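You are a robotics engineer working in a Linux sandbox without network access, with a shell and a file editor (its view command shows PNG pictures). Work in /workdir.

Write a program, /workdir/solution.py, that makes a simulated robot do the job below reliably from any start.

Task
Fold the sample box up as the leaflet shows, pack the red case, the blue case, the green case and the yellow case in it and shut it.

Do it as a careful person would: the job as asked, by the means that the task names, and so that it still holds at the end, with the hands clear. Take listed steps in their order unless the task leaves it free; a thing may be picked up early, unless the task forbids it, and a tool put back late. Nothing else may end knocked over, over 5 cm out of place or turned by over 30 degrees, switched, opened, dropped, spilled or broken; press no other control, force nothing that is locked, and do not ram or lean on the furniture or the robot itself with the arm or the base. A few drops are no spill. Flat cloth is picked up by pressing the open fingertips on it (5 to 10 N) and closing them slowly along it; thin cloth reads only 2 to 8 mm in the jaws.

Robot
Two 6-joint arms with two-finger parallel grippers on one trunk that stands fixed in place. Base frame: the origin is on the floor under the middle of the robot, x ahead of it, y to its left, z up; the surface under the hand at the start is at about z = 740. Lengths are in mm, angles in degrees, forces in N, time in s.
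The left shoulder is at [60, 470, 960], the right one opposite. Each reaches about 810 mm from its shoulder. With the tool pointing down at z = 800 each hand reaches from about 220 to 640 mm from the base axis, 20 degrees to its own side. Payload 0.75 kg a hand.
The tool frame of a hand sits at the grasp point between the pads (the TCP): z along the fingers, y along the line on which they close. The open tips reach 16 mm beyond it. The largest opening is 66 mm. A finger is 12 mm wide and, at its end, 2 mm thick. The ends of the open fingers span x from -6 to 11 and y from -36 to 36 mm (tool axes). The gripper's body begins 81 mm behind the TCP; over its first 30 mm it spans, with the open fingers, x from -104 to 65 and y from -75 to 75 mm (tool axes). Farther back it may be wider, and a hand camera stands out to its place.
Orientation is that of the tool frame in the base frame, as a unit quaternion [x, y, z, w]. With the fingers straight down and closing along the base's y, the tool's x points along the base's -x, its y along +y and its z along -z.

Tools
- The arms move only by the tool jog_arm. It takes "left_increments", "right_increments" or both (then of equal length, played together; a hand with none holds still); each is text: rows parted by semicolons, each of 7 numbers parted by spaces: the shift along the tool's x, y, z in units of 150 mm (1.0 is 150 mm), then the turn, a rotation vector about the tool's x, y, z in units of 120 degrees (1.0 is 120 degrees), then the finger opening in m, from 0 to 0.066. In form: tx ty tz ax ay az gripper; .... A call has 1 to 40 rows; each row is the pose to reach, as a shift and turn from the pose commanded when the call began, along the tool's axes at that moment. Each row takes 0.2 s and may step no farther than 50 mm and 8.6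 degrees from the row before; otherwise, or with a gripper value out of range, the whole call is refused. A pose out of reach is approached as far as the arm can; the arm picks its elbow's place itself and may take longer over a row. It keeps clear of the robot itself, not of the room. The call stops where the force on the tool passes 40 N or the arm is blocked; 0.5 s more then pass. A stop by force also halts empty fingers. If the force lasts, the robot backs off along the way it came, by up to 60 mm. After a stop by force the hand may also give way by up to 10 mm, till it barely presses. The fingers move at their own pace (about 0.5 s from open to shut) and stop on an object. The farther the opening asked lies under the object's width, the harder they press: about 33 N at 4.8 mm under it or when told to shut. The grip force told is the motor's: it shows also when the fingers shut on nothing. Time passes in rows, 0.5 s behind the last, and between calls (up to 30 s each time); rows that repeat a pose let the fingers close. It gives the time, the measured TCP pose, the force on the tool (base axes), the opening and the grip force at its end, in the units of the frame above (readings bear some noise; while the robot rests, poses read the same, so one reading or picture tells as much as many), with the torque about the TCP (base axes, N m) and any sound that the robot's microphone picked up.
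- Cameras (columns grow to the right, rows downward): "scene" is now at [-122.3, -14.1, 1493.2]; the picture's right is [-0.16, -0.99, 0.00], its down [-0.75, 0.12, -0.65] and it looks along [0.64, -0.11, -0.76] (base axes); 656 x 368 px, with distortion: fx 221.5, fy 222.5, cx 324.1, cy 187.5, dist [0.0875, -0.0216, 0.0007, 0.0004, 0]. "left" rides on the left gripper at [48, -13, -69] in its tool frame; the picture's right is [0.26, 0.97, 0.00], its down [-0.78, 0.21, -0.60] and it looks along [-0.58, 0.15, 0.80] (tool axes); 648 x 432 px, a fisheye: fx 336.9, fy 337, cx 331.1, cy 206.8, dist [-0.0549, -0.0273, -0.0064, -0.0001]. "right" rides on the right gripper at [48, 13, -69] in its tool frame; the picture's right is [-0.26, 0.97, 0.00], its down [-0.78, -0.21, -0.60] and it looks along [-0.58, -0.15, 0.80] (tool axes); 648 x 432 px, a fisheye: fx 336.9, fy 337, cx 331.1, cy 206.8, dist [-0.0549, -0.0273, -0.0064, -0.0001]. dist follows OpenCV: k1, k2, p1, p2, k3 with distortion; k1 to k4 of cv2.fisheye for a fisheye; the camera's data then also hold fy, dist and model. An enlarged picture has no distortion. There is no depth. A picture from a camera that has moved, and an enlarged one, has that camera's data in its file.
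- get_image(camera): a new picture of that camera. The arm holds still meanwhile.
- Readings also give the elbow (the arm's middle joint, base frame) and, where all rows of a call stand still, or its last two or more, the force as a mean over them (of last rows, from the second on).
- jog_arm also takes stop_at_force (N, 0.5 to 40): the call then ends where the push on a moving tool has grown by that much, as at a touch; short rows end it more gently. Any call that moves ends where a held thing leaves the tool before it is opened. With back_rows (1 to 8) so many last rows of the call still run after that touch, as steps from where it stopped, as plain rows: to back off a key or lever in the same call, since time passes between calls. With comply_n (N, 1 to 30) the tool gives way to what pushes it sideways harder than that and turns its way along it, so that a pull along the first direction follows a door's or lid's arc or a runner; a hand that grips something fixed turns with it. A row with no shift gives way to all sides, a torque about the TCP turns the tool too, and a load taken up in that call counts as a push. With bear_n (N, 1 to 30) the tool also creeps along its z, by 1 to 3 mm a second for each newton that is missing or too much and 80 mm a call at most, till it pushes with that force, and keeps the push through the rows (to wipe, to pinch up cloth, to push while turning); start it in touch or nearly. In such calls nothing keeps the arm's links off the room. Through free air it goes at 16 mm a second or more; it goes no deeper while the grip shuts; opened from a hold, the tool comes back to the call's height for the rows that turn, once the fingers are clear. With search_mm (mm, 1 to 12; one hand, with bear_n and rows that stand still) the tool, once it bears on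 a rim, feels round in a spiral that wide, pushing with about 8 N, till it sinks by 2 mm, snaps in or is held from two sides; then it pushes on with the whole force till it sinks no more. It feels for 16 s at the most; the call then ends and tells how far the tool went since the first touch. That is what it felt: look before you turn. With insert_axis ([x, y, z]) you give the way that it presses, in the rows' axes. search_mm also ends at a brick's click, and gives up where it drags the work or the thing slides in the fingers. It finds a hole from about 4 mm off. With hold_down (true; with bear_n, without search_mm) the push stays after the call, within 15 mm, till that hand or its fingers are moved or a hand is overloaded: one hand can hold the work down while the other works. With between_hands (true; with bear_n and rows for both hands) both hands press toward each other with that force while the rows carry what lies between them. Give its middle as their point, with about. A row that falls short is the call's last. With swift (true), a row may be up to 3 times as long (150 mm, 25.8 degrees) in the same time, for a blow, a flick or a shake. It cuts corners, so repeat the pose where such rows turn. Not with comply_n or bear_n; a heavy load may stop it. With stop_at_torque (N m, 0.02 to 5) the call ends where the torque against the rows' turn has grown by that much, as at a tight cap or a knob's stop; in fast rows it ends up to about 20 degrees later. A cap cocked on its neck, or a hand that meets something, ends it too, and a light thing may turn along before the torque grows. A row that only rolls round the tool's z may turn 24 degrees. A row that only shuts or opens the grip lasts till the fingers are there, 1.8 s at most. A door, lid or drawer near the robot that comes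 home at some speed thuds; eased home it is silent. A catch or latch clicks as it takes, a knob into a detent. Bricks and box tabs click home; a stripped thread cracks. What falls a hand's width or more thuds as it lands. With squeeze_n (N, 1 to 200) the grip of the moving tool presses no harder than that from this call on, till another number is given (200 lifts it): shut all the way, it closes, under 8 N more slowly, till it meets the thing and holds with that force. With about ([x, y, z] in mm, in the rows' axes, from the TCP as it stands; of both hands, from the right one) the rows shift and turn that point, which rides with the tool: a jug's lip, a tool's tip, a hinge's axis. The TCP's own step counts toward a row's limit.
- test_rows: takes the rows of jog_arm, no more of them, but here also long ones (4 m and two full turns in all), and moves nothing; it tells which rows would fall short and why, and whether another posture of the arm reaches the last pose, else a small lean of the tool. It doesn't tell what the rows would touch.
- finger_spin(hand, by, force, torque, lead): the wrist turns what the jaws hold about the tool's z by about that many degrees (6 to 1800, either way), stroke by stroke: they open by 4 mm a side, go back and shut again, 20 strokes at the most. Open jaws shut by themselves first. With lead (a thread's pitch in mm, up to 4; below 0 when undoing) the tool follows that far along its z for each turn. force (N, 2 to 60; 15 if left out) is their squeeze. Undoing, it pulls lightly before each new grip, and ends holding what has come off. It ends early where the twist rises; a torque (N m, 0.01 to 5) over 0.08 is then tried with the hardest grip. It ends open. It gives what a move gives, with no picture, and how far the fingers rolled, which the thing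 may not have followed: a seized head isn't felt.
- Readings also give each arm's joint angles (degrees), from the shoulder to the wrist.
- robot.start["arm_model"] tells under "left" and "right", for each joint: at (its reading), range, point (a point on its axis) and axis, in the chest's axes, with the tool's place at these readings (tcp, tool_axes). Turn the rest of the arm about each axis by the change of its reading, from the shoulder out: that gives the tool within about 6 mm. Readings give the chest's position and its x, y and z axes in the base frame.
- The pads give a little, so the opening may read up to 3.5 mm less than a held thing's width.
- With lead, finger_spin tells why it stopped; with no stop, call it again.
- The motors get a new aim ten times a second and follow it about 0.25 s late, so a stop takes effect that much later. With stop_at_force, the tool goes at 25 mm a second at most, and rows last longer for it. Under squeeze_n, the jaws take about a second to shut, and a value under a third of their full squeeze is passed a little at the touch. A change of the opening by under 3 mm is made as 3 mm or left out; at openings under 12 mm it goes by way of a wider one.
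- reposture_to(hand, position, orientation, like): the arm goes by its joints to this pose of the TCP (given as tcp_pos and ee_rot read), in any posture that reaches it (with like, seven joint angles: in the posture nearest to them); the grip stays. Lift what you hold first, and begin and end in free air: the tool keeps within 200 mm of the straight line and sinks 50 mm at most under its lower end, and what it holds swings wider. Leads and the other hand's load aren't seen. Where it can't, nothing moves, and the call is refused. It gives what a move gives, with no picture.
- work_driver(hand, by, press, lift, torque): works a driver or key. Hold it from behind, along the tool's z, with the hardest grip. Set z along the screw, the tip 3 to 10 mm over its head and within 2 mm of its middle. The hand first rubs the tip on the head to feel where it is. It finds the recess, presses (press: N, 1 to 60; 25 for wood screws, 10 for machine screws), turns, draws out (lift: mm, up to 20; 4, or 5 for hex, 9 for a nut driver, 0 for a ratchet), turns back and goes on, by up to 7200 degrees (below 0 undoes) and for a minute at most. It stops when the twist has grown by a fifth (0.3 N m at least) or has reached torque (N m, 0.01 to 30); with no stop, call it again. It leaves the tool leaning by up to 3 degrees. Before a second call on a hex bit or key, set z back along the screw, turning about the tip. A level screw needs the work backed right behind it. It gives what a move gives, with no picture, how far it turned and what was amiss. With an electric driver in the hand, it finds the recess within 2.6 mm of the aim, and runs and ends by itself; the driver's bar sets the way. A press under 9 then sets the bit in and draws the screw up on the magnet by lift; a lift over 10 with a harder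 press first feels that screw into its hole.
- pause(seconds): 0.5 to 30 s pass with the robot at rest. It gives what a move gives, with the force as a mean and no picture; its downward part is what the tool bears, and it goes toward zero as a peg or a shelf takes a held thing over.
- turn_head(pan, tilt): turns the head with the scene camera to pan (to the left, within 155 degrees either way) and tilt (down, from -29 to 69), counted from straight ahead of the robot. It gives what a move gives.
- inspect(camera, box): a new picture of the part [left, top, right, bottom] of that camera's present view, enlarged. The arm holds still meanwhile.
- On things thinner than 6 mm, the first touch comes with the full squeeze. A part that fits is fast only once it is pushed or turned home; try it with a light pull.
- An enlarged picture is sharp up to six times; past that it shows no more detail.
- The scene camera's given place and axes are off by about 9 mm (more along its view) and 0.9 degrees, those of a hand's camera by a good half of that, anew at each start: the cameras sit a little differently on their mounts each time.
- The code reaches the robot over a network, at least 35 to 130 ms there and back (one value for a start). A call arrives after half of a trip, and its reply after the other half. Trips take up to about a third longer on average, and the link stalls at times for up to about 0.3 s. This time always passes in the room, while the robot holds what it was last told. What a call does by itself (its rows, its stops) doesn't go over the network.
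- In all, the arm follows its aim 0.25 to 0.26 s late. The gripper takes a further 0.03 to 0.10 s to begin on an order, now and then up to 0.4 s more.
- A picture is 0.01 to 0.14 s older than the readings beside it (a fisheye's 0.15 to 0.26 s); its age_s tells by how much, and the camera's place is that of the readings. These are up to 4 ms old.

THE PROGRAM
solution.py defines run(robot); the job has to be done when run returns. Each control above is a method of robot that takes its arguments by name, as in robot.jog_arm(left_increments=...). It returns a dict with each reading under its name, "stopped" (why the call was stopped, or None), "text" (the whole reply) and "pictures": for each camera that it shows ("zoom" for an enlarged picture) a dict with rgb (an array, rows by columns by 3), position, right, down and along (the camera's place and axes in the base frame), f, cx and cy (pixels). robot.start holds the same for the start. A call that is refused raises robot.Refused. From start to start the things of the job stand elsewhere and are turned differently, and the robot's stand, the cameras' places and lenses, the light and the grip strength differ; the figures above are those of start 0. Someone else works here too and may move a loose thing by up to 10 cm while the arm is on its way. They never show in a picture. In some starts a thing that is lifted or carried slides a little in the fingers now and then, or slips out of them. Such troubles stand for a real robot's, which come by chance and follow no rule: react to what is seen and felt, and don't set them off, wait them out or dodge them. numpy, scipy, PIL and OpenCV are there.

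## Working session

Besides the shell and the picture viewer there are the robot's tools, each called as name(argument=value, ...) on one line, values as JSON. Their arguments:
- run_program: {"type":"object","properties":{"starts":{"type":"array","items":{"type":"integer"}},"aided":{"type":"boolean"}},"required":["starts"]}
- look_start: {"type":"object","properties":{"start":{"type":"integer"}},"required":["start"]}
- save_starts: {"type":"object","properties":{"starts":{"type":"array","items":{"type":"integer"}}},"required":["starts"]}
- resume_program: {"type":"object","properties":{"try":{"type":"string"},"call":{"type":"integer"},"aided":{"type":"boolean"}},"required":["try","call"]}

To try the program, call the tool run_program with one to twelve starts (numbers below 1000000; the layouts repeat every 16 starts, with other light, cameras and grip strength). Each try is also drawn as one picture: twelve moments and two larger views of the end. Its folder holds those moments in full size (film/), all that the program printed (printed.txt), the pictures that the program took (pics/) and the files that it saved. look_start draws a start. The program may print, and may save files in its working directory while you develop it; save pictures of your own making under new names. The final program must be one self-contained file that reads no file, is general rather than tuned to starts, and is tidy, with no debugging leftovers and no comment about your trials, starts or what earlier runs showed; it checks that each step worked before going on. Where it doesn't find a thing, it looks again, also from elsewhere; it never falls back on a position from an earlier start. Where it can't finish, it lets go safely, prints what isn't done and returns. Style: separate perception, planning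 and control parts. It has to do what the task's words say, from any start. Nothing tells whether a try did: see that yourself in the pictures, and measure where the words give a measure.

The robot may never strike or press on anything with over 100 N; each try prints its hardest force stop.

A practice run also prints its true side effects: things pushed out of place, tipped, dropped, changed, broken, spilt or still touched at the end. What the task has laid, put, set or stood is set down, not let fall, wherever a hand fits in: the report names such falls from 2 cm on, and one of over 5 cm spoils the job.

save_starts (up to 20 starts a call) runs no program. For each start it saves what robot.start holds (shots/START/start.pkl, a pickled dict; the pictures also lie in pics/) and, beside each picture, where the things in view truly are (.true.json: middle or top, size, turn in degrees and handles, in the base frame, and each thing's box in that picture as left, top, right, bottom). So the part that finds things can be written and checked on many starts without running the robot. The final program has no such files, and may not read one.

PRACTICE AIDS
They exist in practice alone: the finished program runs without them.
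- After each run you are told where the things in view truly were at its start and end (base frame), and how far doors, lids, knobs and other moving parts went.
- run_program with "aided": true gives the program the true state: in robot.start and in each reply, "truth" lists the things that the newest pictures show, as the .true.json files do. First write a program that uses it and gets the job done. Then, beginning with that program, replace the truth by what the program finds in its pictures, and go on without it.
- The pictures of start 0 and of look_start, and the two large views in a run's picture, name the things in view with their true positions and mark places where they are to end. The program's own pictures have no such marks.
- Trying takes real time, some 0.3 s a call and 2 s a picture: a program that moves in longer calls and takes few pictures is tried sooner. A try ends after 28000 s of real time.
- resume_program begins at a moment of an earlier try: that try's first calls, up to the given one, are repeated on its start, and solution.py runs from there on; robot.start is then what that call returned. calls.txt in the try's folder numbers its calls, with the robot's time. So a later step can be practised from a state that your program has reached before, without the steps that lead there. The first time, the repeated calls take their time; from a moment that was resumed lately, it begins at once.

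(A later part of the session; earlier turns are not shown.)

```bash
cd /workdir; for s in 6005 112 20001 20010; do echo "#### $s"; sed -n '/^== front t/,$p' runs/153_start$s/out.txt | grep -v "^   [lr] \(reach\|touch\|draw\|lift\|tilt\|leave\|pinch\)" | grep -v "^   slide" | cut -c1-150; done
```

```text
#### 6005
== front t 618.1
   r press tip [16.2 -1.5  0.7] off [ 0.3 -1.5 -0.8] F [-1.2  4.3 21.4] w 65.1 0.1  
sync 350 [384. -56.  18.] err [-0.1  0.2  0.2]  side+:79/79 front:-1/-0 fe-:82/81 top:7/4 side-:81/82 inner:8/9 fe+:82/80
Measured: front -1, top 7, inner 8 degrees.
   l press tip [-1.1  1.2  6.1] off [-1.   1.2  2.3] F [-1.6  2.4 20.4] w 2.1 19.6  
   r stand tip [ 0.3  0.3 54.8] off [ 0.   0.3 -0.7] F [ 1.2 -2.2  2.8] w 35.6 0.2  
   r crease tip [-7.5 -4.2 29.8] off [-3.1 -4.2 -4.9] F [ 3.1 -1.7  7.3] w 16.8 5.3  
   r back tip [43.5  0.3 55.3] off [1.6 0.3 0. ] F [-0.8  2.1 -1.5] w 39.1 0.0  
sync 384 [384. -54.  18.] err [-0.1  1.1  0.2]  side+:85/85 front:51/51 fe-:86/84 top:50/42 side-:84/86 inner:37/46 fe+:83/83
Measured: front 51, top 50, inner 37 degrees.
   l press tip [0.1 0.8 4.9] off [0.2 0.8 1. ] F [ 1.   2.1 21.2] w 2.1 18.7  
   r stand tip [-12.5  -2.1  34.9] off [-0.1 -2.1 -2.1] F [ 2.6 -0.4  0.1] w 47.8 1.0  
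   r roll tip [-13.3  -3.2  11.3] off [-3.1 -3.2 -2.4] F [ 2.9 -5.6  2.5] w 37.7 16.7  
   swing tip [-10.3  -3.    9.5] tilt 6 F [-7.3  4.9 -3.9] w 36.1 17.4  f 81.4 t 30.9 i 101.6 tab x -33.2 z 25.6
   pinch tip [-11.8  -3.3  11.4] tilt -0 F [-6.4  6.1 -5.2] w 36.6 18.4  f 78.7 t 29.1 i 99.4 tab x -33.3 z 30.0
   again tip [-12.1  -3.3  10. ] tilt -1 F [-3.3 -2.   4.3] w 35.9 17.1  f 79.3 t 28.3 i 101.1 tab x -33.2 z 29.0
   rock tip [-5.7 -4.7  8. ] tilt 14 F [ 0.9 -2.7 -0.2] w 34.3 17.8  f 84.8 t 22.8 i 115.0 tab x -31.1 z 20.8
   pinch tip [-11.   -4.7  10.5] tilt -0 F [-4.5  4.  -2.5] w 35.2 19.4  f 79.6 t 21.6 i 107.3 tab x -32.8 z 29.4
   again tip [-10.8  -4.6   9.6] tilt -0 F [-5.   1.1  2.7] w 35.0 19.4  f 79.6 t 21.6 i 107.5 tab x -32.7 z 29.3
   rock tip [-5.4 -4.1  9.1] tilt 14 F [ 1.2 -3.8  0.6] w 34.3 17.2  f 84.6 t 20.5 i 116.4 tab x -31.3 z 21.5
   pinch tip [-10.4  -4.5  10.6] tilt -0 F [-4.6  4.5 -3.4] w 35.0 19.4  f 79.2 t 19.2 i 109.0 tab x -32.6 z 30.2
   ease tip [-10.2  -4.2  12.1] tilt -0 F [-2.9 -1.4 -2.3] w 36.8 6.2  f 78.0 t 28.5 i 99.5 tab x -33.1 z 30.8
   ease tip [-10.2  -3.9  12.6] tilt -0 F [-2.  -1.5 -1.3] w 37.5 5.1  f 77.6 t 31.7 i 96.1 tab x -33.3 z 31.0
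   nudge tip [-9.5 -4.2 10.2] tilt -0 F [-2.6 -2.2  4.1] w 37.5 5.3  f 77.5 t 32.4 i 95.4 tab x -33.3 z 31.1
   drag tip [-10.1  -6.6   0.8] tilt -0 F [-5.1  2.6  6.8] w 34.5 9.1  f 79.0 t 28.7 i 100.6 tab x -33.1 z 29.3
   rock tip [-8.7 -5.7 10.7] tilt 14 F [ 3.6 -8.3  1.1] w 35.6 20.3  f 88.6 t 12.9 i 108.6 tab x -39.3 z 29.0
   pinch tip [-8.6 -6.1 10.1] tilt -0 F [-1.6  1.2 -2.1] w 36.1 19.9  f 76.3 t 16.2 i 104.1 tab x -32.8 z 37.6
   again tip [-7.7 -6.3  7.9] tilt -0 F [-2.7 -1.1  2.1] w 36.1 19.4  f 76.0 t 16.1 i 104.7 tab x -32.5 z 37.4
   rock tip [-3.4 -5.7  7.9] tilt 14 F [ 5.4 -7.   1. ] w 35.4 20.5  f 82.3 t 17.4 i 110.4 tab x -34.1 z 28.7
   pinch tip [-7.2 -5.6  9.6] tilt 0 F [-3.9  2.  -6.2] w 36.1 20.4  f 74.6 t 16.6 i 104.5 tab x -31.6 z 38.0
   again tip [-6.9 -5.7  8.1] tilt 0 F [ 1.1 -8.7  3.7] w 36.1 20.0  f 74.5 t 16.6 i 105.0 tab x -31.4 z 37.7
   rock tip [-3.2 -5.3  8.3] tilt 14 F [ 4.3 -6.7  0.4] w 35.6 20.4  f 81.2 t 18.7 i 109.9 tab x -33.4 z 28.8
   pinch tip [-6.9 -5.4  9.5] tilt 0 F [-2.4 -0.6 -2.7] w 36.1 19.8  f 73.6 t 17.1 i 105.1 tab x -30.7 z 37.7
   ease tip [-6.5 -5.3  9.7] tilt 0 F [-3.4  0.4 -4.4] w 37.5 7.2  f 72.4 t 26.4 i 96.7 tab x -30.8 z 37.6
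   ease tip [-6.1 -5.1  9.6] tilt 0 F [-2.9  0.  -4. ] w 38.2 5.6  f 71.8 t 29.4 i 93.5 tab x -30.8 z 38.0
   nudge tip [-6.1 -5.3  7.4] tilt 0 F [-1.1 -3.2  4.3] w 38.0 5.3  f 71.6 t 30.5 i 92.8 tab x -30.8 z 37.7
   drag tip [-6.  -5.9  0.9] tilt 0 F [-4.3  2.  10. ] w 36.6 8.7  f 71.6 t 30.6 i 93.2 tab x -30.7 z 37.4
   open tip [-6.2 -6.6  3.8] tilt 0 F [-4.   4.1 -8.1] w 35.2 16.8  f 71.7 t 22.1 i 101.2 tab x -29.8 z 37.8
   ( stopped in row 4 (right hand): the held thing left the tool; the commanded pose is now the measured one )
sync 467 [382. -55.  18.] err [-0.2  0.4 -0.1]  side+:84/84 front:49/50 fe-:84/84 top:42/28 side-:85/86 inner:50/64 fe+:84/83
Measured: front 49, top 42, inner 50 degrees.
   l press tip [ 1.5 -0.1  7.2] off [ 1.6 -0.1  3.4] F [ 3.1 -2.4 19.3] w 2.1 19.8  
   r stand tip [-10.   -1.3  33.5] off [ 1.  -1.3 -3.1] F [ 1.1 -1.2  0.4] w 48.3 1.4  
   r roll tip [-13.4  -0.4  23.7] off [-3.2 -0.4 10. ] F [  5.4 -11.8  16.8] w 38.4 17.2  
   swing tip [-14.4  -0.5  21.5] tilt 6 F [-4.7  0.6  3.4] w 38.2 16.9  f 84.4 t 12.8 i 113.6 tab x -35.2 z 28.4
   pinch tip [-13.7  -0.9  19.6] tilt -1 F [-6.   5.5  0.6] w 36.6 17.7  f 80.5 t 16.7 i 112.6 tab x -32.5 z 28.7
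   again tip [-14.2  -0.5  17. ] tilt -1 F [-2.5 -5.   9.2] w 35.2 18.7  f 82.0 t 16.5 i 115.1 tab x -32.3 z 26.3
   rock tip [-9.5 -2.3 11.7] tilt 13 F [-1.1  0.6  0. ] w 32.0 16.2  f 87.6 t 19.3 i 125.4 tab x -27.6 z 15.8
   pinch tip [-10.3  -6.9   5. ] tilt 0 F [-7.2  7.8 -3.5] w 19.1 17.0  f 90.7 t 23.6 i 135.9 tab x -18.6 z 8.8
   again tip [-9.7 -7.   4.2] tilt 0 F [-4.7  1.5  0.8] w 19.1 19.6  f 90.6 t 25.0 i 134.6 tab x -18.6 z 8.7
   rock tip [-6.4 -5.1 10.7] tilt 14 F [ 3.4 -5.5  0.5] w 21.9 20.2  f 90.6 t 27.3 i 131.6 tab x -19.4 z 8.8
   pinch tip [-8.9 -8.5  2.5] tilt 0 F [ -5.2   7.5 -11.2] w 18.2 18.2  f 90.7 t 26.7 i 134.8 tab x -17.4 z 8.1
   ease tip [-8.8 -9.1  3. ] tilt 0 F [ -4.5   2.4 -12. ] w 18.4 6.5  f 90.7 t 26.9 i 134.5 tab x -17.5 z 8.1
   ease tip [-8.9 -9.3  4.1] tilt 0 F [ -3.3   1.  -11.7] w 18.4 4.5  f 90.7 t 26.9 i 134.4 tab x -17.6 z 8.1
   nudge tip [-8.5 -8.3  2.2] tilt 0 F [-3.7  0.8 -1. ] w 18.6 5.1  f 90.6 t 27.2 i 134.1 tab x -17.6 z 8.2
   drag tip [-8.8 -8.5  1. ] tilt 0 F [-4.3  1.5  6.8] w 18.6 10.0  f 90.6 t 27.2 i 134.0 tab x -17.7 z 8.2
   pinch tip [ -8.6 -10.4   2.1] tilt 0 F [ -5.5   4.8 -11.6] w 18.4 19.8  f 90.6 t 27.2 i 134.0 tab x -17.7 z 8.2
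   again tip [-8.4 -8.9  2.6] tilt 0 F [-0.6 -4.4 -0.6] w 18.4 19.7  f 90.6 t 26.8 i 134.0 tab x -17.9 z 8.3
   rock tip [-0.2 -6.3  8.1] tilt 14 F [ 5.9 -6.7 -1.2] w 12.7 20.7  f 90.6 t 58.4 i 120.9 tab x -6.3 z 3.4
   pinch tip [-4.5 -7.3  5.5] tilt 1 F [-2.1  2.8 -8.5] w 8.5 15.6  f 90.6 t 58.9 i 120.4 tab x -6.3 z 3.4
   pinch tip [-3.3 -0.8 15.5] tilt -0 F [ 1.7 -2.3  0.4] w 8.5 15.8  f 90.6 t 59.8 i 119.6 tab x -6.3 z 3.3
   over tip [-69.2 -69.   61.9] tilt 27 F [0.3 5.4 1.2] w 0.0 16.0  f 90.6 t 59.9 i 119.5 tab x -6.3 z 3.3
   press tip [-74.2 -69.4  51.6] tilt 27 F [-1.7  0.9 15.2] w 0.0 15.3  f 90.6 t 60.1 i 119.3 tab x -6.3 z 3.3
   harder tip [-74.3 -69.4  51.4] tilt 27 F [ 0.   1.  25.8] w 0.0 15.6  f 90.5 t 60.7 i 118.8 tab x -6.3 z 3.2
   ease tip [-3.4 -0.6 14.2] tilt -0 F [ 0.6 -0.4 -4.2] w 8.7 10.2  f 90.4 t 63.8 i 115.9 tab x -6.3 z 2.9
   ease tip [-3.1 -0.3 14.1] tilt -0 F [ 1.3 -0.2 -4.4] w 9.0 6.4  f 90.1 t 68.7 i 111.3 tab x -6.2 z 2.4
   ease tip [-3.1 -0.2 14.4] tilt -0 F [-0.2 -0.5 -4. ] w 9.2 5.1  f 90.0 t 69.7 i 110.4 tab x -6.2 z 2.3
   ease tip [-3.  -0.1 14.6] tilt -0 F [ 0.7 -1.1 -4.5] w 8.5 20.4  f 90.0 t 69.8 i 110.3 tab x -6.2 z 2.3
   ease tip [-3.  -0.1 14.8] tilt -0 F [ 0.6  1.3 -4.9] w 9.0 6.3  f 90.0 t 70.0 i 110.0 tab x -6.3 z 2.3
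   leave tip [-75.9 -26.1  73.1] tilt 27 F [-1.  -2.7 -0.2] w 0.0 16.2  f 90.1 t 68.7 i 111.3 tab x -6.2 z 2.4
   rock tip [-4.2  0.5 16.9] tilt 13 F [ 3.  -3.2  5.4] w 10.3 19.8  f 90.6 t 60.8 i 118.7 tab x -6.3 z 3.2
   pinch tip [-3.8 -0.  14.7] tilt -0 F [-1.5  2.7 -0.7] w 8.5 15.8  f 90.6 t 60.0 i 119.4 tab x -6.3 z 3.3
   over tip [-72.  -68.5  62.2] tilt 27 F [0.6 5.  1.3] w 0.0 15.3  f 90.6 t 60.0 i 119.4 tab x -6.3 z 3.3
   press tip [-76.  -68.7  50.1] tilt 27 F [-1.4  2.2 13.3] w 0.0 15.7  f 90.5 t 60.6 i 118.8 tab x -6.3 z 3.2
   harder tip [-76.1 -69.   49.7] tilt 27 F [-0.3  0.6 23.6] w 0.0 15.6  f 90.5 t 61.2 i 118.3 tab x -6.3 z 3.2
   ease tip [-0.9  1.4 12.6] tilt 0 F [ 2.3 -0.7 -0.2] w 8.7 10.8  f 90.2 t 65.5 i 114.3 tab x -6.3 z 2.8
   ease tip [-1.4  1.1 12.6] tilt 0 F [-0.5  0.6  0.7] w 9.0 6.2  f 90.3 t 65.1 i 114.6 tab x -6.3 z 2.8
   ease tip [-1.1  0.6 12.9] tilt 0 F [-0.9 -0.5  0.4] w 9.0 4.5  f 90.3 t 64.8 i 114.9 tab x -6.3 z 2.8
   ease tip [-0.8  0.  13. ] tilt 0 F [ 0.5 -1.5 -1. ] w 8.3 20.1  f 90.3 t 64.7 i 115.1 tab x -6.2 z 2.8
   ease tip [-1.3  1.  13.1] tilt 0 F [-0.5 -0.9 -0.3] w 9.0 6.4  f 90.3 t 64.4 i 115.3 tab x -6.3 z 2.9
['left hand out of reach, approached as far as the arm can: row 4 (row 4: the arm would meet the other arm; short by 13.0 mm and 1.0 degrees)']
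A move was cut short (a pose was out of reach).
sync 587 [390. -72.  18.] err [ 0.6 -0.7 -0.2]  side+:85/90 front:52/52 fe-:88/84 top:41/36 side-:85/86 inner:75/80 fe+:88/84
Measured: front 52, top 41, inner 75 degrees.
   l press tip [-0.8 -0.8  5.9] off [-0.7 -0.8  2. ] F [ 0.7  1.8 19.9] w 2.1 19.9  
   r stand tip [-6.9 -3.3 50.2] off [-1.4 -3.3 -1.9] F [ 2.6 -1.5 11.2] w 0.0 16.2  
   r press tip [-14.1  -3.1  48.7] off [-8.6 -3.1  2.2] F [ 3.6 -1.3 23.1] w 0.0 16.0  
   r press tip [-14.3  -3.1  48.5] off [-8.8 -3.1  2. ] F [ 3.9 -0.6 24.9] w 0.0 15.7  
   r press tip [-14.4  -3.1  48.3] off [-8.9 -3.1  1.8] F [ 3.9  0.3 26.2] w 0.0 16.3  
   r press tip [-14.5  -3.   48.2] off [-9.  -3.   1.7] F [ 4.1  0.3 28. ] w 0.0 16.2  
   r press tip [-14.4  -3.2  48.2] off [-8.9 -3.2  1.7] F [ 4.5 -0.1 29.4] w 0.0 16.0  
   r press tip [-14.4  -3.2  48.1] off [-8.9 -3.2  1.6] F [ 3.2 -0.7 31.1] w 0.0 15.7  
   r press tip [-14.4  -3.2  47.9] off [-8.9 -3.2  1.4] F [ 4.4  0.2 35.1] w 0.0 15.6  
   r press tip [-14.4  -3.2  47.9] off [-8.9 -3.2  1.4] F [ 4.1  0.7 33.9] w 0.0 16.0  
   r press tip [-14.4  -3.1  47.8] off [-8.9 -3.1  1.3] F [ 3.   1.7 37.7] w 0.0 15.7  
   RESYNC right (np.float64(13.278726013483134), np.float64(6.524389709718286))
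   RESYNC left (np.float64(5.000902539111655), np.float64(6.485121845402179))
sync 630 [399. -76.  19.] err [-1.2  0.8 -0.6]  side+:84/84 front:51/52 fe-:87/84 top:41/38 side-:85/86 inner:73/75 fe+:87/83
Measured: front 51, top 41, inner 73 degrees.
   r press tip [ -1.1 -31.9   2.3] off [-1.1 -1.9 -0.5] F [-1.7 -1.7 10.5] w 0.7 0.1  
   l press tip [ -0.3 192.6   2.3] off [-0.3  2.6 -0.5] F [-1.6  1.8 11.2] w 0.0 15.9  
   slid to [404.4 -62.4   6.6] for [405. -65.] 7.71 2 hands
sync 658 [415. -66.  12.] err [ 0.2  1.4 -0.5]  fe-:90/84
   l press tip [-0.5  1.3  6.3] off [-0.4  1.3  2.4] F [-1.7  3.5 19.4] w 2.1 19.7  
   r stand tip [-9.1 -0.  35.1] off [ 3.6 -0.  -0.3] F [ 4.3 -4.3  5.9] w 33.1 1.3  
   r roll tip [-16.7   2.6  31.1] off [-6.5  2.6 17.4] F [  5.  -10.4  21.9] w 34.5 16.8  
   roll stuck
   r back tip [20.4  0.3 39.5] off [-1.1  0.3 -0.5] F [-1.3  0.8  0.5] w 52.0 0.4  
sync 691 [418. -66.  12.] err [ 0.8  0.  -0.4]  side+:85/85 front:42/41 fe-:86/82 top:28/25 side-:84/86 inner:72/75 fe+:82/81
Measured: front 42, top 28, inner 72 degrees.
   l press tip [0.1 1.9 6.3] off [0.2 1.9 2.4] F [-0.6  3.8 19.1] w 2.1 19.9  
   r stand tip [-9.6 -0.9 37.5] off [ 3.2 -0.9 -1.3] F [ 2.3 -2.2  0.4] w 36.6 1.5  
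   ( stopped in row 18 (right hand): the held thing left the tool; the commanded pose is now the measured one )
   r roll tip [-12.2  -4.    9.3] off [-2.  -4.  -4.4] F [ 1.5 -2.4  1.2] w 26.0 3.1  
   swing tip [-4.8 -2.8  9.7] tilt 7 F [-0.9  0.9 -1.8] w 9.7 20.2  f 90.7 t 56.2 i 122.7 tab x -6.5 z 3.7
   pinch tip [-5.3 -3.  11.4] tilt 0 F [-2.2  2.7 -2.8] w 8.3 19.9  f 90.6 t 58.7 i 120.7 tab x -6.2 z 3.4
   ease tip [-5.3 -3.1 12.6] tilt 0 F [-1.3 -1.1 -3.3] w 8.7 6.4  f 90.6 t 59.6 i 119.8 tab x -6.3 z 3.3
   ease tip [-5.4 -3.1 12.9] tilt 0 F [-2.9 -0.2 -3. ] w 9.0 4.9  f 90.6 t 59.6 i 119.6 tab x -6.4 z 3.3
   nudge tip [-5.7 -1.9  8.6] tilt -0 F [-1.9  1.4  5.5] w 9.0 4.6  f 90.6 t 60.1 i 119.3 tab x -6.3 z 3.3
   drag tip [-5.7 -3.8  3.8] tilt -0 F [-4.7  2.6 11.5] w 9.0 9.3  f 90.5 t 60.4 i 119.0 tab x -6.3 z 3.3
   pinch tip [-3.3 -7.   7.1] tilt 1 F [-2.3  0.3 -5.9] w 8.3 20.1  f 90.5 t 60.5 i 119.0 tab x -6.3 z 3.2
   pinch tip [-4.3  1.3 17. ] tilt -0 F [-0.3  0.6 -1.5] w 8.3 20.1  f 90.5 t 60.3 i 119.2 tab x -6.2 z 3.3
   over tip [-75.1 -71.9  64.3] tilt 35 F [-0.6  4.1  1.1] w 0.0 5.6  f 90.5 t 60.3 i 119.2 tab x -6.2 z 3.3
   press tip [-74.9 -71.9  52.1] tilt 36 F [ 0.3  0.1 14.6] w 0.0 5.1  f 90.5 t 60.5 i 118.9 tab x -6.3 z 3.2
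   harder tip [-75.1 -71.4  51.9] tilt 36 F [-0.5 -0.3 24.2] w 0.0 5.8  f 90.5 t 60.8 i 118.7 tab x -6.3 z 3.2
   ease tip [-4.3  3.4 14.4] tilt -0 F [-1.3  5.3  1.7] w 8.7 11.1  f 90.4 t 65.6 i 114.3 tab x -6.2 z 2.7
   ease tip [-3.9  3.  12.8] tilt -0 F [-1.   3.1 -0.1] w 9.0 6.1  f 90.3 t 67.3 i 112.6 tab x -6.3 z 2.6
   ease tip [-3.6  1.9 11.8] tilt 0 F [-1.1  2.7 -1.4] w 9.0 3.8  f 90.1 t 68.8 i 111.2 tab x -6.3 z 2.4
   ease tip [-3.2  1.6 11.6] tilt 0 F [0.4 3.3 0. ] w 8.5 20.2  f 90.0 t 69.2 i 110.8 tab x -6.3 z 2.4
   ease tip [-3.   1.1 11.1] tilt 0 F [-1.   3.1  0.2] w 9.0 6.4  f 90.0 t 69.7 i 110.3 tab x -6.3 z 2.3
   leave tip [-73.9 -24.3  73.9] tilt 36 F [ 1.  -3.3 -1.5] w 0.0 5.4  f 90.0 t 68.7 i 111.3 tab x -6.2 z 2.4
   rock tip [-2.9  1.6 16.1] tilt 14 F [ 3.7 -4.6  6.6] w 10.8 19.8  f 90.6 t 61.0 i 118.5 tab x -6.3 z 3.2
   pinch tip [-2.7  0.  14.3] tilt 0 F [-1.9  2.9  1.2] w 8.5 15.4  f 90.5 t 60.2 i 119.3 tab x -6.2 z 3.3
   over tip [-72.8 -68.5  61.1] tilt 35 F [-0.1  3.1  0.4] w 0.0 6.0  f 90.5 t 60.2 i 119.3 tab x -6.2 z 3.3
   press tip [-75.1 -72.   51.2] tilt 36 F [-0.3  2.4 15.1] w 0.0 5.2  f 90.5 t 60.9 i 118.6 tab x -6.3 z 3.2
   harder tip [-75.4 -71.5  51. ] tilt 36 F [ 0.8 -3.  25.4] w 0.0 5.5  f 90.5 t 61.9 i 117.7 tab x -6.3 z 3.1
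   ease tip [-2.2  0.1 16. ] tilt 0 F [ 1.   0.9 -0.1] w 8.7 10.3  f 90.4 t 71.0 i 109.1 tab x -6.3 z 2.1
   ease tip [-2.7  0.2 16.3] tilt 0 F [ 0.7 -1.   0.3] w 9.0 6.7 click, click f 90.5 t 79.5 i 101.0 tab x -6.2 z 1.2
   leave tip [-73.  -25.9  73.9] tilt 36 F [ 0.5 -3.6 -0.3] w 0.0 4.8  f 89.6 t 79.5 i 101.0 tab x -6.2 z 1.3
   open tip [-4.4  0.4 11.6] tilt -0 F [ 1.4 -2.3  1.4] w 28.1 0.0  f 89.5 t 77.7 i 101.2 tab x -7.4 z 1.5
sync 779 [427. -64.  11.] err [0.  2.2 0. ]  side+:88/89 front:87/90 fe-:91/90 top:79/78 side-:90/90 inner:92/101 fe+:81/90
Measured: front 87, top 79, inner 92 degrees.
   r press tip [ -1.8 -71.5  48.2] off [-1.8  0.6  0.3] F [-1.4 -1.9 25.8] w 20.0 0.1  
sync 795 [427. -64.  11.] err [-0.4  1.2  0. ]  side+:88/89 front:88/89 fe-:91/90 top:84/81 side-:90/90 inner:95/98 fe+:90/90
Measured: front 88, top 84, inner 95 degrees.
CHECKPOINT front call 795
CHECKPOINT end call 795
#### 112
== front t 649.3
   r press tip [13.9 -1.8  1.1] off [-2.  -1.8 -0.4] F [-2.5  2.9 23. ] w 64.8 0.1  
sync 367 [334.  -9.  11.] err [ 0.3 -1.1 -0.3]  side+:80/80 top:4/6 inner:8/5 fe+:83/82 front:0/-0 fe-:85/83 side-:80/80
Measured: front 0, top 4, inner 8 degrees.
   grip red right 40.0 [-0.1  0.2 -0.4] 0.0 0.0
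   put 40.0 [-2.6 -0.7 -0.8] [ 0.4 -0.5  6.2]
sync 385 [334.  -8.  11.] err [ 0.3 -0.7 -0.3]  
   l press tip [-1.9 -0.   5.8] off [-1.7 -0.   1.9] F [-1.5  0.1 21. ] w 2.2 17.5  
   r stand tip [ 1.8  1.5 54.9] off [ 1.5  1.5 -0.6] F [ 2.3 -1.8  1.4] w 36.2 0.2  
< truncated lines 160-213 >
...tand tip [-1.7  0.9 57.7] off [-2.   0.9  2.2] F [3.4 0.1 2.4] w 36.2 0.3  
   r crease tip [-11.5   0.8  38.8] off [-7.1  0.8  4.1] F [ 5.2 -0.5  9. ] w 18.2 14.1  
   r back tip [45.  -1.8 54.2] off [ 3.  -1.8 -1. ] F [-0.8  0.6 -1.5] w 38.7 0.1  
sync 413 [392. -16. -14.] err [-0.3  1.  -0.4]  front:48/52 top:55/10 fe+:81/82 inner:18/65 side+:83/83 side-:86/86 fe-:85/84
Measured: front 48, top 55, inner 18 degrees.
   l press tip [-0.7  0.3  4.6] off [-0.6  0.3  0.8] F [ 0.5 -4.2 20.2] w 2.1 17.8  
   r stand tip [-11.9   0.3  37. ] off [ 1.4  0.3 -2.3] F [ 3.9 -0.8  2.1] w 49.9 0.5  
   r roll tip [-13.1  -0.9  20.8] off [-2.9 -0.9  7. ] F [ 6.2 -2.6 10.2] w 28.2 6.9  
   ( stopped in row 3 (right hand): the held thing left the tool; the commanded pose is now the measured one )
   swing tip [-5.1  0.1 17.8] tilt 7 F [-1.2  0.1 -0.6] w 13.0 11.2  f 90.6 t 47.8 i 123.9 tab x -11.5 z 4.9
   pinch tip [-3.9  0.1 17.3] tilt 0 F [-3.5 -0.4 -2.5] w 8.0 27.0  f 90.6 t 57.5 i 121.7 tab x -6.3 z 3.5
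   ease tip [-4.5  0.2 17.2] tilt 0 F [ 6.9 -4.4  7.7] w 9.1 8.1  f 90.6 t 57.6 i 120.4 tab x -7.3 z 3.5
   ease tip [-4.9  0.7 17. ] tilt 0 F [ 5.2 -3.6  7.3] w 9.9 5.9  f 90.5 t 56.6 i 119.9 tab x -8.4 z 3.7
   nudge tip [-4.6  1.  14.3] tilt -0 F [-1.6 -0.1  6.7] w 9.4 4.4  f 90.6 t 57.6 i 120.4 tab x -7.3 z 3.5
   drag tip [-3.9  0.3  6.8] tilt -0 F [-3.2  1.5 13.1] w 9.0 11.0  f 90.5 t 60.2 i 119.2 tab x -6.3 z 3.3
   pinch tip [-1.3 -3.   8.3] tilt 1 F [-5.1  0.6 -7.9] w 8.2 33.4  f 90.5 t 60.3 i 119.2 tab x -6.2 z 3.3
   pinch tip [-7.5 -0.3 17.8] tilt -0 F [-0.2 -0.6 -1.1] w 8.2 33.1  f 90.5 t 59.8 i 119.6 tab x -6.3 z 3.3
   over tip [-74.9 -71.2  62.1] tilt 28 F [-1.8  3.2  0.6] w 0.0 9.3  f 90.5 t 59.8 i 119.6 tab x -6.3 z 3.3
   press tip [-76.3 -72.   53.1] tilt 28 F [-1.6  1.5 16.7] w 0.0 9.5  f 90.5 t 60.2 i 119.2 tab x -6.3 z 3.3
["left hand out of reach, approached as far as the arm can: row 1 (row 1: the arm would meet the robot's body; short by 18.0 mm and 2.0 degrees)"]
A move was cut short (a pose was out of reach).
sync 473 [394. -31. -14.] err [ 0.1  1.1 -0.4]  front:51/52 top:35/33 fe+:82/82 inner:71/74 side+:84/88 side-:85/89 fe-:88/85
Measured: front 51, top 35, inner 71 degrees.
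   l press tip [-2.2 -0.5  4.4] off [-2.1 -0.5  0.6] F [-2.   1.9 15.8] w 2.1 17.2  
   r stand tip [-12.2   0.6  36.9] off [ 0.7  0.6 -0.3] F [ 4.2 -1.9  3. ] w 34.1 1.7  
   r roll tip [-11.9  -0.6  13.7] off [-1.7 -0.6 -0. ] F [ 4.5 -2.8  3.6] w 26.4 1.7  
   swing tip [-4.7 -0.4 14.2] tilt 7 F [-4.1  0.5 -2. ] w 11.5 6.9  f 90.6 t 54.1 i 121.9 tab x -8.6 z 3.9
   pinch tip [-4.4 -0.4 15. ] tilt 0 F [-3.4  1.3 -2.1] w 8.0 32.1  f 90.6 t 57.9 i 121.4 tab x -6.3 z 3.5
   ease tip [-4.3 -0.5 14.9] tilt -0 F [-2.2  0.7 -2.3] w 9.0 7.6  f 90.6 t 58.8 i 120.2 tab x -6.6 z 3.4
   ease tip [-4.4 -0.8 15. ] tilt -0 F [-3.1  0.8 -2.2] w 9.3 4.1  f 90.6 t 58.9 i 119.8 tab x -6.8 z 3.4
   nudge tip [-3.7 -1.3 10.9] tilt -0 F [-0.9 -0.4  5.8] w 9.1 4.2  f 90.6 t 59.7 i 119.6 tab x -6.4 z 3.3
   drag tip [-3.5 -1.3  5.2] tilt -0 F [-3.2  0.9 12.6] w 9.0 9.2  f 90.5 t 60.4 i 119.1 tab x -6.2 z 3.3
   pinch tip [-1.4 -4.2  8.4] tilt 1 F [-3.8 -0.1 -6.7] w 8.2 32.9  f 90.5 t 60.6 i 118.9 tab x -6.3 z 3.2
   pinch tip [-2.9  1.5 14. ] tilt 0 F [ 2.7 -1.8  0.7] w 8.2 33.1  f 90.5 t 60.3 i 119.2 tab x -6.2 z 3.3
   over tip [-75.3 -72.5  62.7] tilt 24 F [-2.2  2.4  1.1] w 0.0 18.9  f 90.5 t 60.3 i 119.2 tab x -6.2 z 3.3
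   press tip [-74.9 -68.   49.4] tilt 25 F [-3.5  2.8 15.9] w 0.0 19.2  f 90.5 t 60.9 i 118.7 tab x -6.2 z 3.2
   harder tip [-76.2 -62.9  38. ] tilt 24 F [-0.6  0.3 19.1] w 0.0 19.1  f 90.5 t 60.8 i 118.7 tab x -6.3 z 3.2
   ease tip [-2.6  1.7 13.3] tilt 0 F [-3.7  5.  -2.4] w 8.6 11.4  f 90.5 t 60.7 i 118.7 tab x -6.3 z 3.2
   ease tip [-2.7  1.6 13.6] tilt -0 F [-0.3  2.9 -2.5] w 8.8 7.6  f 90.5 t 60.7 i 118.7 tab x -6.3 z 3.2
   ease tip [-1.8  1.  14.1] tilt 0 F [ 0.   1.6 -2.1] w 9.0 3.5  f 90.5 t 60.7 i 118.7 tab x -6.3 z 3.2
   ease tip [-1.9  1.1 14.1] tilt 0 F [-1.5  2.1 -2. ] w 8.2 33.3  f 90.5 t 60.6 i 118.9 tab x -6.3 z 3.2
   ease tip [-1.9  1.  14.3] tilt 0 F [-1.6  3.5 -2.8] w 8.8 7.4  f 90.5 t 60.6 i 118.9 tab x -6.3 z 3.2
   leave tip [-71.5 -23.4  73.7] tilt 25 F [ 1.4 -2.6 -1.5] w 0.0 19.5  f 90.5 t 60.5 i 118.9 tab x -6.3 z 3.2
   rock tip [-6.   3.  20.2] tilt 14 F [ 5.6 -2.5  7.3] w 9.8 29.3  f 90.6 t 61.2 i 118.3 tab x -6.3 z 3.2
   pinch tip [-4.6 -1.1 15.8] tilt -0 F [-2.9  0.9 -1.9] w 8.2 24.5  f 90.6 t 59.3 i 120.1 tab x -6.3 z 3.4
   over tip [-73.6 -70.3  63.8] tilt 25 F [-1.1  3.1 -0.7] w 0.0 19.3  f 90.6 t 59.3 i 120.1 tab x -6.3 z 3.4
   press tip [-75.1 -71.9  51.8] tilt 25 F [ 2.3 -3.5 14.8] w 0.0 19.4  f 90.6 t 59.7 i 119.7 tab x -6.3 z 3.3
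   harder tip [-75.4 -71.9  51.5] tilt 25 F [ 2.4 -3.8 26.2] w 0.0 19.5  f 90.5 t 60.1 i 119.3 tab x -6.3 z 3.3
   ease tip [-3.2  1.2 13.4] tilt 0 F [ 2.9 -0.1  0.7] w 8.2 24.1  f 90.5 t 60.9 i 118.6 tab x -6.3 z 3.2
   ease tip [-3.3  1.1 12.9] tilt 0 F [ 3.  -0.9 -0.1] w 8.2 24.7  f 90.5 t 61.3 i 118.2 tab x -6.3 z 3.2
   ease tip [-3.2  0.8 12.5] tilt 0 F [ 2.6 -0.  -0.5] w 8.2 24.8  f 90.5 t 61.6 i 118.0 tab x -6.2 z 3.1
   ease tip [-3.4  0.6 12.3] tilt 0 F [ 2.4 -1.1 -1.2] w 8.2 24.5  f 90.5 t 61.7 i 117.8 tab x -6.3 z 3.1
   ease tip [-3.4  0.5 12.2] tilt 0 F [ 2.9  0.4 -0.7] w 8.2 24.5  f 90.5 t 61.9 i 117.7 tab x -6.3 z 3.1
   leave tip [-72.9 -24.4  73.3] tilt 25 F [ 1.4 -2.6 -1.2] w 0.0 19.6  f 90.5 t 61.7 i 117.8 tab x -6.3 z 3.1
   open tip [-7.9 -0.5 11.9] tilt -0 F [2.  0.2 0.3] w 27.8 1.2  f 87.9 t 46.3 i 105.8 tab x -25.6 z 10.8
sync 560 [397. -36. -13.] err [0.3 0.7 0. ]  front:51/52 top:42/34 fe+:82/82 inner:66/74 side+:83/88 side-:86/88 fe-:88/85
Measured: front 51, top 42, inner 66 degrees.
   l press tip [-1.7  0.4  1.6] off [-1.7  0.4  0.1] F [-1.8  0.3 20.3] w 2.2 16.8  
   r stand tip [-5.2 -2.5 50.5] off [ 0.3 -2.5 -1.6] F [ 2.7 -1.2  9.3] w 0.0 26.3  
   r press tip [-10.9  -2.6  48.8] off [-5.4 -2.6  2.3] F [ 2.8  0.8 20.2] w 0.0 25.7  
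   r press tip [-11.3  -2.7  48.4] off [-5.8 -2.7  1.9] F [ 2.1  0.5 22.1] w 0.0 25.8  
   r press tip [-11.4  -2.7  48.3] off [-5.9 -2.7  1.8] F [ 1.5  0.6 22.4] w 0.0 25.6  
   r press tip [-11.9  -2.8  47.9] off [-6.4 -2.8  1.4] F [ 1.   2.  25.4] w 0.0 26.0  
   r press tip [-11.8  -2.7  47.9] off [-6.3 -2.7  1.4] F [ 1.3  1.3 24.7] w 0.0 25.4  
   r press tip [-11.9  -2.8  47.8] off [-6.4 -2.8  1.3] F [-0.3  2.4 26.4] w 0.0 25.7  
   r press tip [-11.8  -2.9  47.8] off [-6.3 -2.9  1.3] F [ 0.2  2.4 25.2] w 0.0 25.8  
   r press tip [-11.8  -2.9  47.6] off [-6.3 -2.9  1.1] F [ 0.   1.1 27.3] w 0.0 25.8  
   r press tip [-11.8  -2.9  47.5] off [-6.3 -2.9  1. ] F [ 0.9  2.3 29.6] w 0.0 25.8  
   r press tip [-11.6  -3.   47.4] off [-6.1 -3.   0.9] F [ 0.6  1.2 29.4] w 0.0 26.0  
   r press tip [-11.5  -2.8  47.1] off [-6.  -2.8  0.6] F [-0.1  3.2 32.3] w 0.0 25.8  
   r press tip [-11.3  -2.8  46.9] off [-5.8 -2.8  0.4] F [ 0.9  2.4 33.4] w 0.0 25.2  
   r press tip [-11.   -2.8  46.8] off [-5.5 -2.8  0.3] F [ 1.5  2.  31.6] w 0.0 25.9  
   r press tip [-10.9  -2.8  46.6] off [-5.4 -2.8  0.1] F [ 1.3  3.  37.4] w 0.0 25.9  
sync 602 [405. -39. -13.] err [ 0.1  1.  -0.4]  front:51/52 top:54/50 fe+:80/83 inner:59/63 side+:84/90 side-:86/86 fe-:87/85
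Measured: front 51, top 54, inner 59 degrees.
   l press tip [-3.7  0.3  4.7] off [-3.5  0.3  0.8] F [-2.9  0.1 20.7] w 2.1 17.5  
   r stand tip [-12.3  -0.6  34.6] off [ 0.9 -0.6  0.3] F [ 6.6 -3.7  8.5] w 34.7 2.9  
   r roll tip [-18.    1.8  35.6] off [-7.8  1.8 21.9] F [13.6 -8.1 26. ] w 33.3 19.3  
   roll stuck
   r back tip [22.   1.7 42.5] off [-1.3  1.7  0. ] F [0.6 0.2 1. ] w 52.0 0.0  
sync 629 [413. -36. -11.] err [ 0.6  2.  -0. ]  front:51/53 top:50/48 fe+:83/85 inner:69/70 side+:86/86 side-:86/86 fe-:87/85
Measured: front 51, top 50, inner 69 degrees.
   l press tip [-1.8  0.6  5.5] off [-1.7  0.6  1.6] F [-0.1 -1.5 21.3] w 2.2 16.9  
   r stand tip [-10.8   0.9  30.9] off [ 1.8  0.9 -2.6] F [ 4.2 -1.2  2.7] w 32.3 1.0  
   r roll tip [-10.4   0.3  12.7] off [-0.2  0.3 -1. ] F [ 3.6 -1.   3.2] w 27.2 1.3  
   swing tip [-2.5  0.9 12.7] tilt 8 F [-1.4  0.1 -3.2] w 10.9 2.8  f 90.0 t 68.8 i 110.4 tab x -6.9 z 2.4
   pinch tip [-3.4  1.2 15.6] tilt 0 F [-1.8  2.3 -3.2] w 8.2 27.7  f 90.5 t 61.5 i 118.0 tab x -6.3 z 3.1
   ease tip [-3.4  1.2 15. ] tilt -0 F [-2.8  2.2 -2.2] w 8.6 8.1  f 90.5 t 61.6 i 117.9 tab x -6.3 z 3.1
   ease tip [-3.2  1.  15.4] tilt -0 F [-0.5  0.8 -2.7] w 9.0 4.6  f 90.4 t 62.2 i 117.4 tab x -6.3 z 3.1
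   nudge tip [-2.5  0.7 11.9] tilt 0 F [ 2.4 -0.1  5.8] w 9.0 4.5  f 90.1 t 67.5 i 112.4 tab x -6.3 z 2.6
   drag tip [-2.2 -0.4  6.2] tilt 0 F [-2.5  3.2 13.3] w 9.0 10.4  f 90.1 t 68.6 i 111.4 tab x -6.2 z 2.4
   pinch tip [-1.3 -2.3 11.7] tilt 1 F [-2.4  1.9 -6.4] w 8.2 33.2  f 90.1 t 68.6 i 111.5 tab x -6.2 z 2.4
   pinch tip [-6.1 -1.1 15. ] tilt -0 F [ 1.8 -2.1  0.3] w 8.2 33.3  f 90.1 t 68.0 i 112.0 tab x -6.2 z 2.5
   over tip [-76.8 -70.3  60.8] tilt 28 F [-1.7  3.7  0.1] w 0.0 21.6  f 90.1 t 68.0 i 112.0 tab x -6.2 z 2.5
   press tip [-72.7 -69.   51.6] tilt 28 F [-2.1  2.8 15.7] w 0.0 21.1  f 90.0 t 68.9 i 111.2 tab x -6.2 z 2.4
   harder tip [-72.7 -69.4  51.3] tilt 28 F [ 0.1 -2.4 25.9] w 0.0 21.5  f 90.0 t 69.1 i 111.0 tab x -6.2 z 2.4
   ease tip [-2.6 -0.2 12.8] tilt 0 F [-5.   4.2 -5.8] w 8.6 11.7  f 89.9 t 71.1 i 109.0 tab x -6.3 z 2.2
   ease tip [-2.3 -0.5 13.1] tilt 0 F [-2.5  2.2 -6.3] w 9.0 7.5 click, click f 89.9 t 81.0 i 99.5 tab x -6.2 z 1.1
   leave tip [-73.4 -24.9  70.7] tilt 28 F [ 2.9 -3.4 -0.7] w 0.0 21.1  f 89.6 t 81.1 i 99.4 tab x -6.2 z 1.1
   open tip [-2.7 -3.7 10.7] tilt 0 F [ 1.8 -1.8  0.6] w 28.0 0.1  f 89.5 t 79.9 i 99.0 tab x -7.5 z 1.2
sync 693 [418. -37. -12.] err [ 1.  -0.1  0.1]  front:90/90 top:88/80 fe+:85/90 inner:82/99 side+:89/89 side-:91/92 fe-:86/90
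Measured: front 90, top 88, inner 82 degrees.
   r press tip [ -2.3 -73.5  47. ] off [-2.3 -1.4 -0.9] F [-1.9 -0.  28.9] w 19.8 0.0  
sync 711 [418. -37. -12.] err [0.8 0.3 0.1]  front:88/89 top:84/87 fe+:95/90 inner:96/92 side+:89/89 side-:91/92 fe-:89/90
Measured: front 88, top 84, inner 96 degrees.
CHECKPOINT front call 711
CHECKPOINT end call 711
#### 20010
== front t 557.1
   grip blue right 40.0 [-1.3 -0.  -0.1] 0.0 0.0
   put 40.0 [-1.2 -0.   0.2] [-0.4  0.4  8.5]
sync 299 [361. -34.   5.] err [-0.2 -0.2 -0.2]  
   r press tip [16.2 -3.5  0.6] off [ 0.3 -3.5 -0.9] F [-1.  -0.4 23.3] w 65.2 0.0  
sync 323 [360. -22.   5.] err [-0.1  0.3 -0.2]  top:4/6 front:-0/-0 inner:10/6 fe-:82/82 fe+:82/81 side-:81/82 side+:77/77
Measured: front -0, top 4, inner 10 degrees.
   grip red right 40.0 [-0.2  1.   0.3] 0.0 0.0
   put 40.0 [-2.3 -0.2 -1.4] [-0.7  0.3  5.2]
sync 340 [360. -22.   5.] err [-0.1  0.3 -0.2]  
   l press tip [-1.3  0.2  4.5] off [-1.1  0.2  0.6] F [-0.4  2.1 19.7] w 2.2 17.0  
   r stand tip [ 1.1  0.6 55.2] off [ 0.8  0.6 -0.3] F [ 2.  -1.8  2.6] w 35.6 0.0  
   ( stopped in row 40 (right hand): the held thing left the tool; the commanded pose is now the measured one )
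   r crease tip [-7.3 -2.3 31.3] off [-2.8 -2.3 -3.4] F [ 3.4 -1.4  4. ] w 16.6 8.2  
   r back tip [43.5  1.5 54.4] off [ 1.5  1.5 -0.8] F [-0.   1.9 -1.8] w 40.0 0.1  
sync 368 [357. -20.   5.] err [-0.1  2.1 -0.5]  top:45/49 front:51/51 inner:40/34 fe-:89/84 fe+:87/81 side-:85/86 side+:82/82
Measured: front 51, top 45, inner 40 degrees.
sync 381 [355. -21.   5.] err [-0.7  2.3 -0.5]  top:39/49 inner:45/34 side+:83/82
   l press tip [-2.5  0.3  5.8] off [-2.4  0.3  1.9] F [-0.5 -0.8 18.4] w 2.2 16.5  
   r stand tip [-10.4  -0.8  38.3] off [ 1.3 -0.8 -0.4] F [ 2.6 -1.7 -1.6] w 48.6 0.7  
   r roll tip [-11.1  -1.4  13.2] off [-0.9 -1.4 -0.5] F [ 3.6 -2.4  4.2] w 25.9 2.1  
   ( stopped in row 11 (right hand): the held thing left the tool; the commanded pose is now the measured one )
   swing tip [-3.7 -0.5 14.5] tilt 7 F [-1.5 -0.2 -3.4] w 9.0 25.0  f 90.5 t 69.5 i 110.5 tab x -6.3 z 2.3
   pinch tip [-4.2 -0.7 14.8] tilt -0 F [-3.6  3.8 -0.2] w 8.3 22.3  f 90.1 t 67.7 i 112.3 tab x -6.2 z 2.5
   ease tip [-4.2 -0.6 15.1] tilt -0 F [-0.3  0.7 -3.4] w 8.3 22.5  f 90.1 t 67.7 i 112.3 tab x -6.2 z 2.5
   ease tip [-4.2 -0.6 15.3] tilt -0 F [-0.2  0.8 -2.6] w 8.3 22.1  f 90.1 t 67.7 i 112.3 tab x -6.2 z 2.5
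   nudge tip [-4.  -0.5 14.7] tilt 0 F [ 2.4  0.1 12.8] w 8.3 22.2  f 90.1 t 68.0 i 112.0 tab x -6.2 z 2.5
   drag tip [-3.8 -0.4 14.5] tilt 0 F [ 1.3  0.3 22.9] w 8.3 22.7  f 90.0 t 70.5 i 109.6 tab x -6.2 z 2.2
   pinch tip [-4.1 -1.  14.4] tilt 0 F [-4.1  4.2 -0.6] w 8.3 22.4  f 89.9 t 71.6 i 108.6 tab x -6.2 z 2.1
   pinch tip [-4.7 -0.6 14.7] tilt -0 F [ 2.4 -1.6  1.2] w 8.3 23.0  f 89.9 t 71.7 i 108.4 tab x -6.3 z 2.1
   over tip [-74.1 -70.   61.9] tilt 19 F [-0.7  3.6  0.3] w 0.0 21.4  f 89.9 t 71.7 i 108.4 tab x -6.3 z 2.1
   press tip [-76.2 -63.   36.7] tilt 18 F [0.  0.1 4.9] w 0.0 21.5  f 89.9 t 71.9 i 108.2 tab x -6.3 z 2.1
   harder tip [-75.8 -62.8  36.3] tilt 18 F [ 0.2 -0.8 16.5] w 0.0 21.7  f 89.9 t 71.8 i 108.4 tab x -6.2 z 2.1
   ease tip [-4.  -0.3 14.9] tilt 0 F [-3.3  3.6 -1.4] w 8.3 22.8  f 89.9 t 72.1 i 108.1 tab x -6.2 z 2.1
   ease tip [-3.9 -0.4 15. ] tilt 0 F [-2.6  3.4 -2.3] w 8.3 22.6  f 89.9 t 72.1 i 108.1 tab x -6.2 z 2.1
   ease tip [-3.9 -0.6 15.2] tilt 0 F [-2.6  2.9 -2.9] w 8.3 22.8  f 89.9 t 72.1 i 108.1 tab x -6.2 z 2.1
   ease tip [-3.8 -0.7 15.4] tilt 0 F [-1.8  3.2 -2.2] w 8.3 22.8  f 89.9 t 72.1 i 108.1 tab x -6.2 z 2.1
   ease tip [-3.3 -0.9 15.6] tilt 0 F [-1.6  3.4 -3.5] w 8.3 22.6  f 89.9 t 72.1 i 108.1 tab x -6.2 z 2.1
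   leave tip [-74.5 -26.4  74.7] tilt 19 F [ 0.8 -3.2 -0.7] w 0.0 22.4  f 89.9 t 72.1 i 108.1 tab x -6.2 z 2.1
   rock tip [-4.   4.2 19.3] tilt 14 F [ 4.8 -3.3  8.5] w 11.2 32.0 click, click f 90.6 t 79.8 i 100.7 tab x -6.2 z 1.1
   pinch tip [-3.8 -0.7 15. ] tilt 0 F [-2.5  2.2 -2. ] w 8.3 31.8  f 89.7 t 77.6 i 102.8 tab x -6.2 z 1.5
   over tip [-75.  -69.5  63.2] tilt 19 F [-1.   2.7  0.3] w 0.0 22.0  f 89.7 t 77.6 i 102.8 tab x -6.2 z 1.5
   press tip [-76.4 -61.9  34.7] tilt 18 F [0.3 1.6 6.8] w 0.0 22.2  f 89.7 t 77.6 i 102.8 tab x -6.2 z 1.5
   harder tip [-76.5 -62.   34.4] tilt 18 F [ 0.8 -1.3 16.9] w 0.0 22.2  f 89.7 t 77.6 i 102.8 tab x -6.2 z 1.5
   leave tip [-73.2 -26.9  74.9] tilt 19 F [-0.4 -2.7 -1. ] w 0.0 22.1  f 89.7 t 77.6 i 102.9 tab x -6.1 z 1.5
   open tip [-5.3 -0.1 12.1] tilt -0 F [ 3.2 -1.8 -0.6] w 28.4 0.2  f 89.5 t 77.0 i 101.8 tab x -7.5 z 1.6
sync 467 [353. -23.   5.] err [-0.6  1.3 -0.3]  top:74/77 front:89/90 inner:104/102 fe-:93/90 fe+:83/90 side-:88/89 side+:90/91
Measured: front 89, top 74, inner 104 degrees.
   r press tip [ -2.  -72.4  46.9] off [-2.  -0.3 -1. ] F [-1.4  0.3 29.1] w 19.8 0.1  
sync 485 [353. -23.   5.] err [-0.6  0.9 -0.3]  top:96/88 front:90/89 inner:82/91 fe-:84/90 fe+:90/90 side-:89/89 side+:90/91
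Measured: front 90, top 96, inner 82 degrees.
CHECKPOINT front call 485
CHECKPOINT end call 485
```

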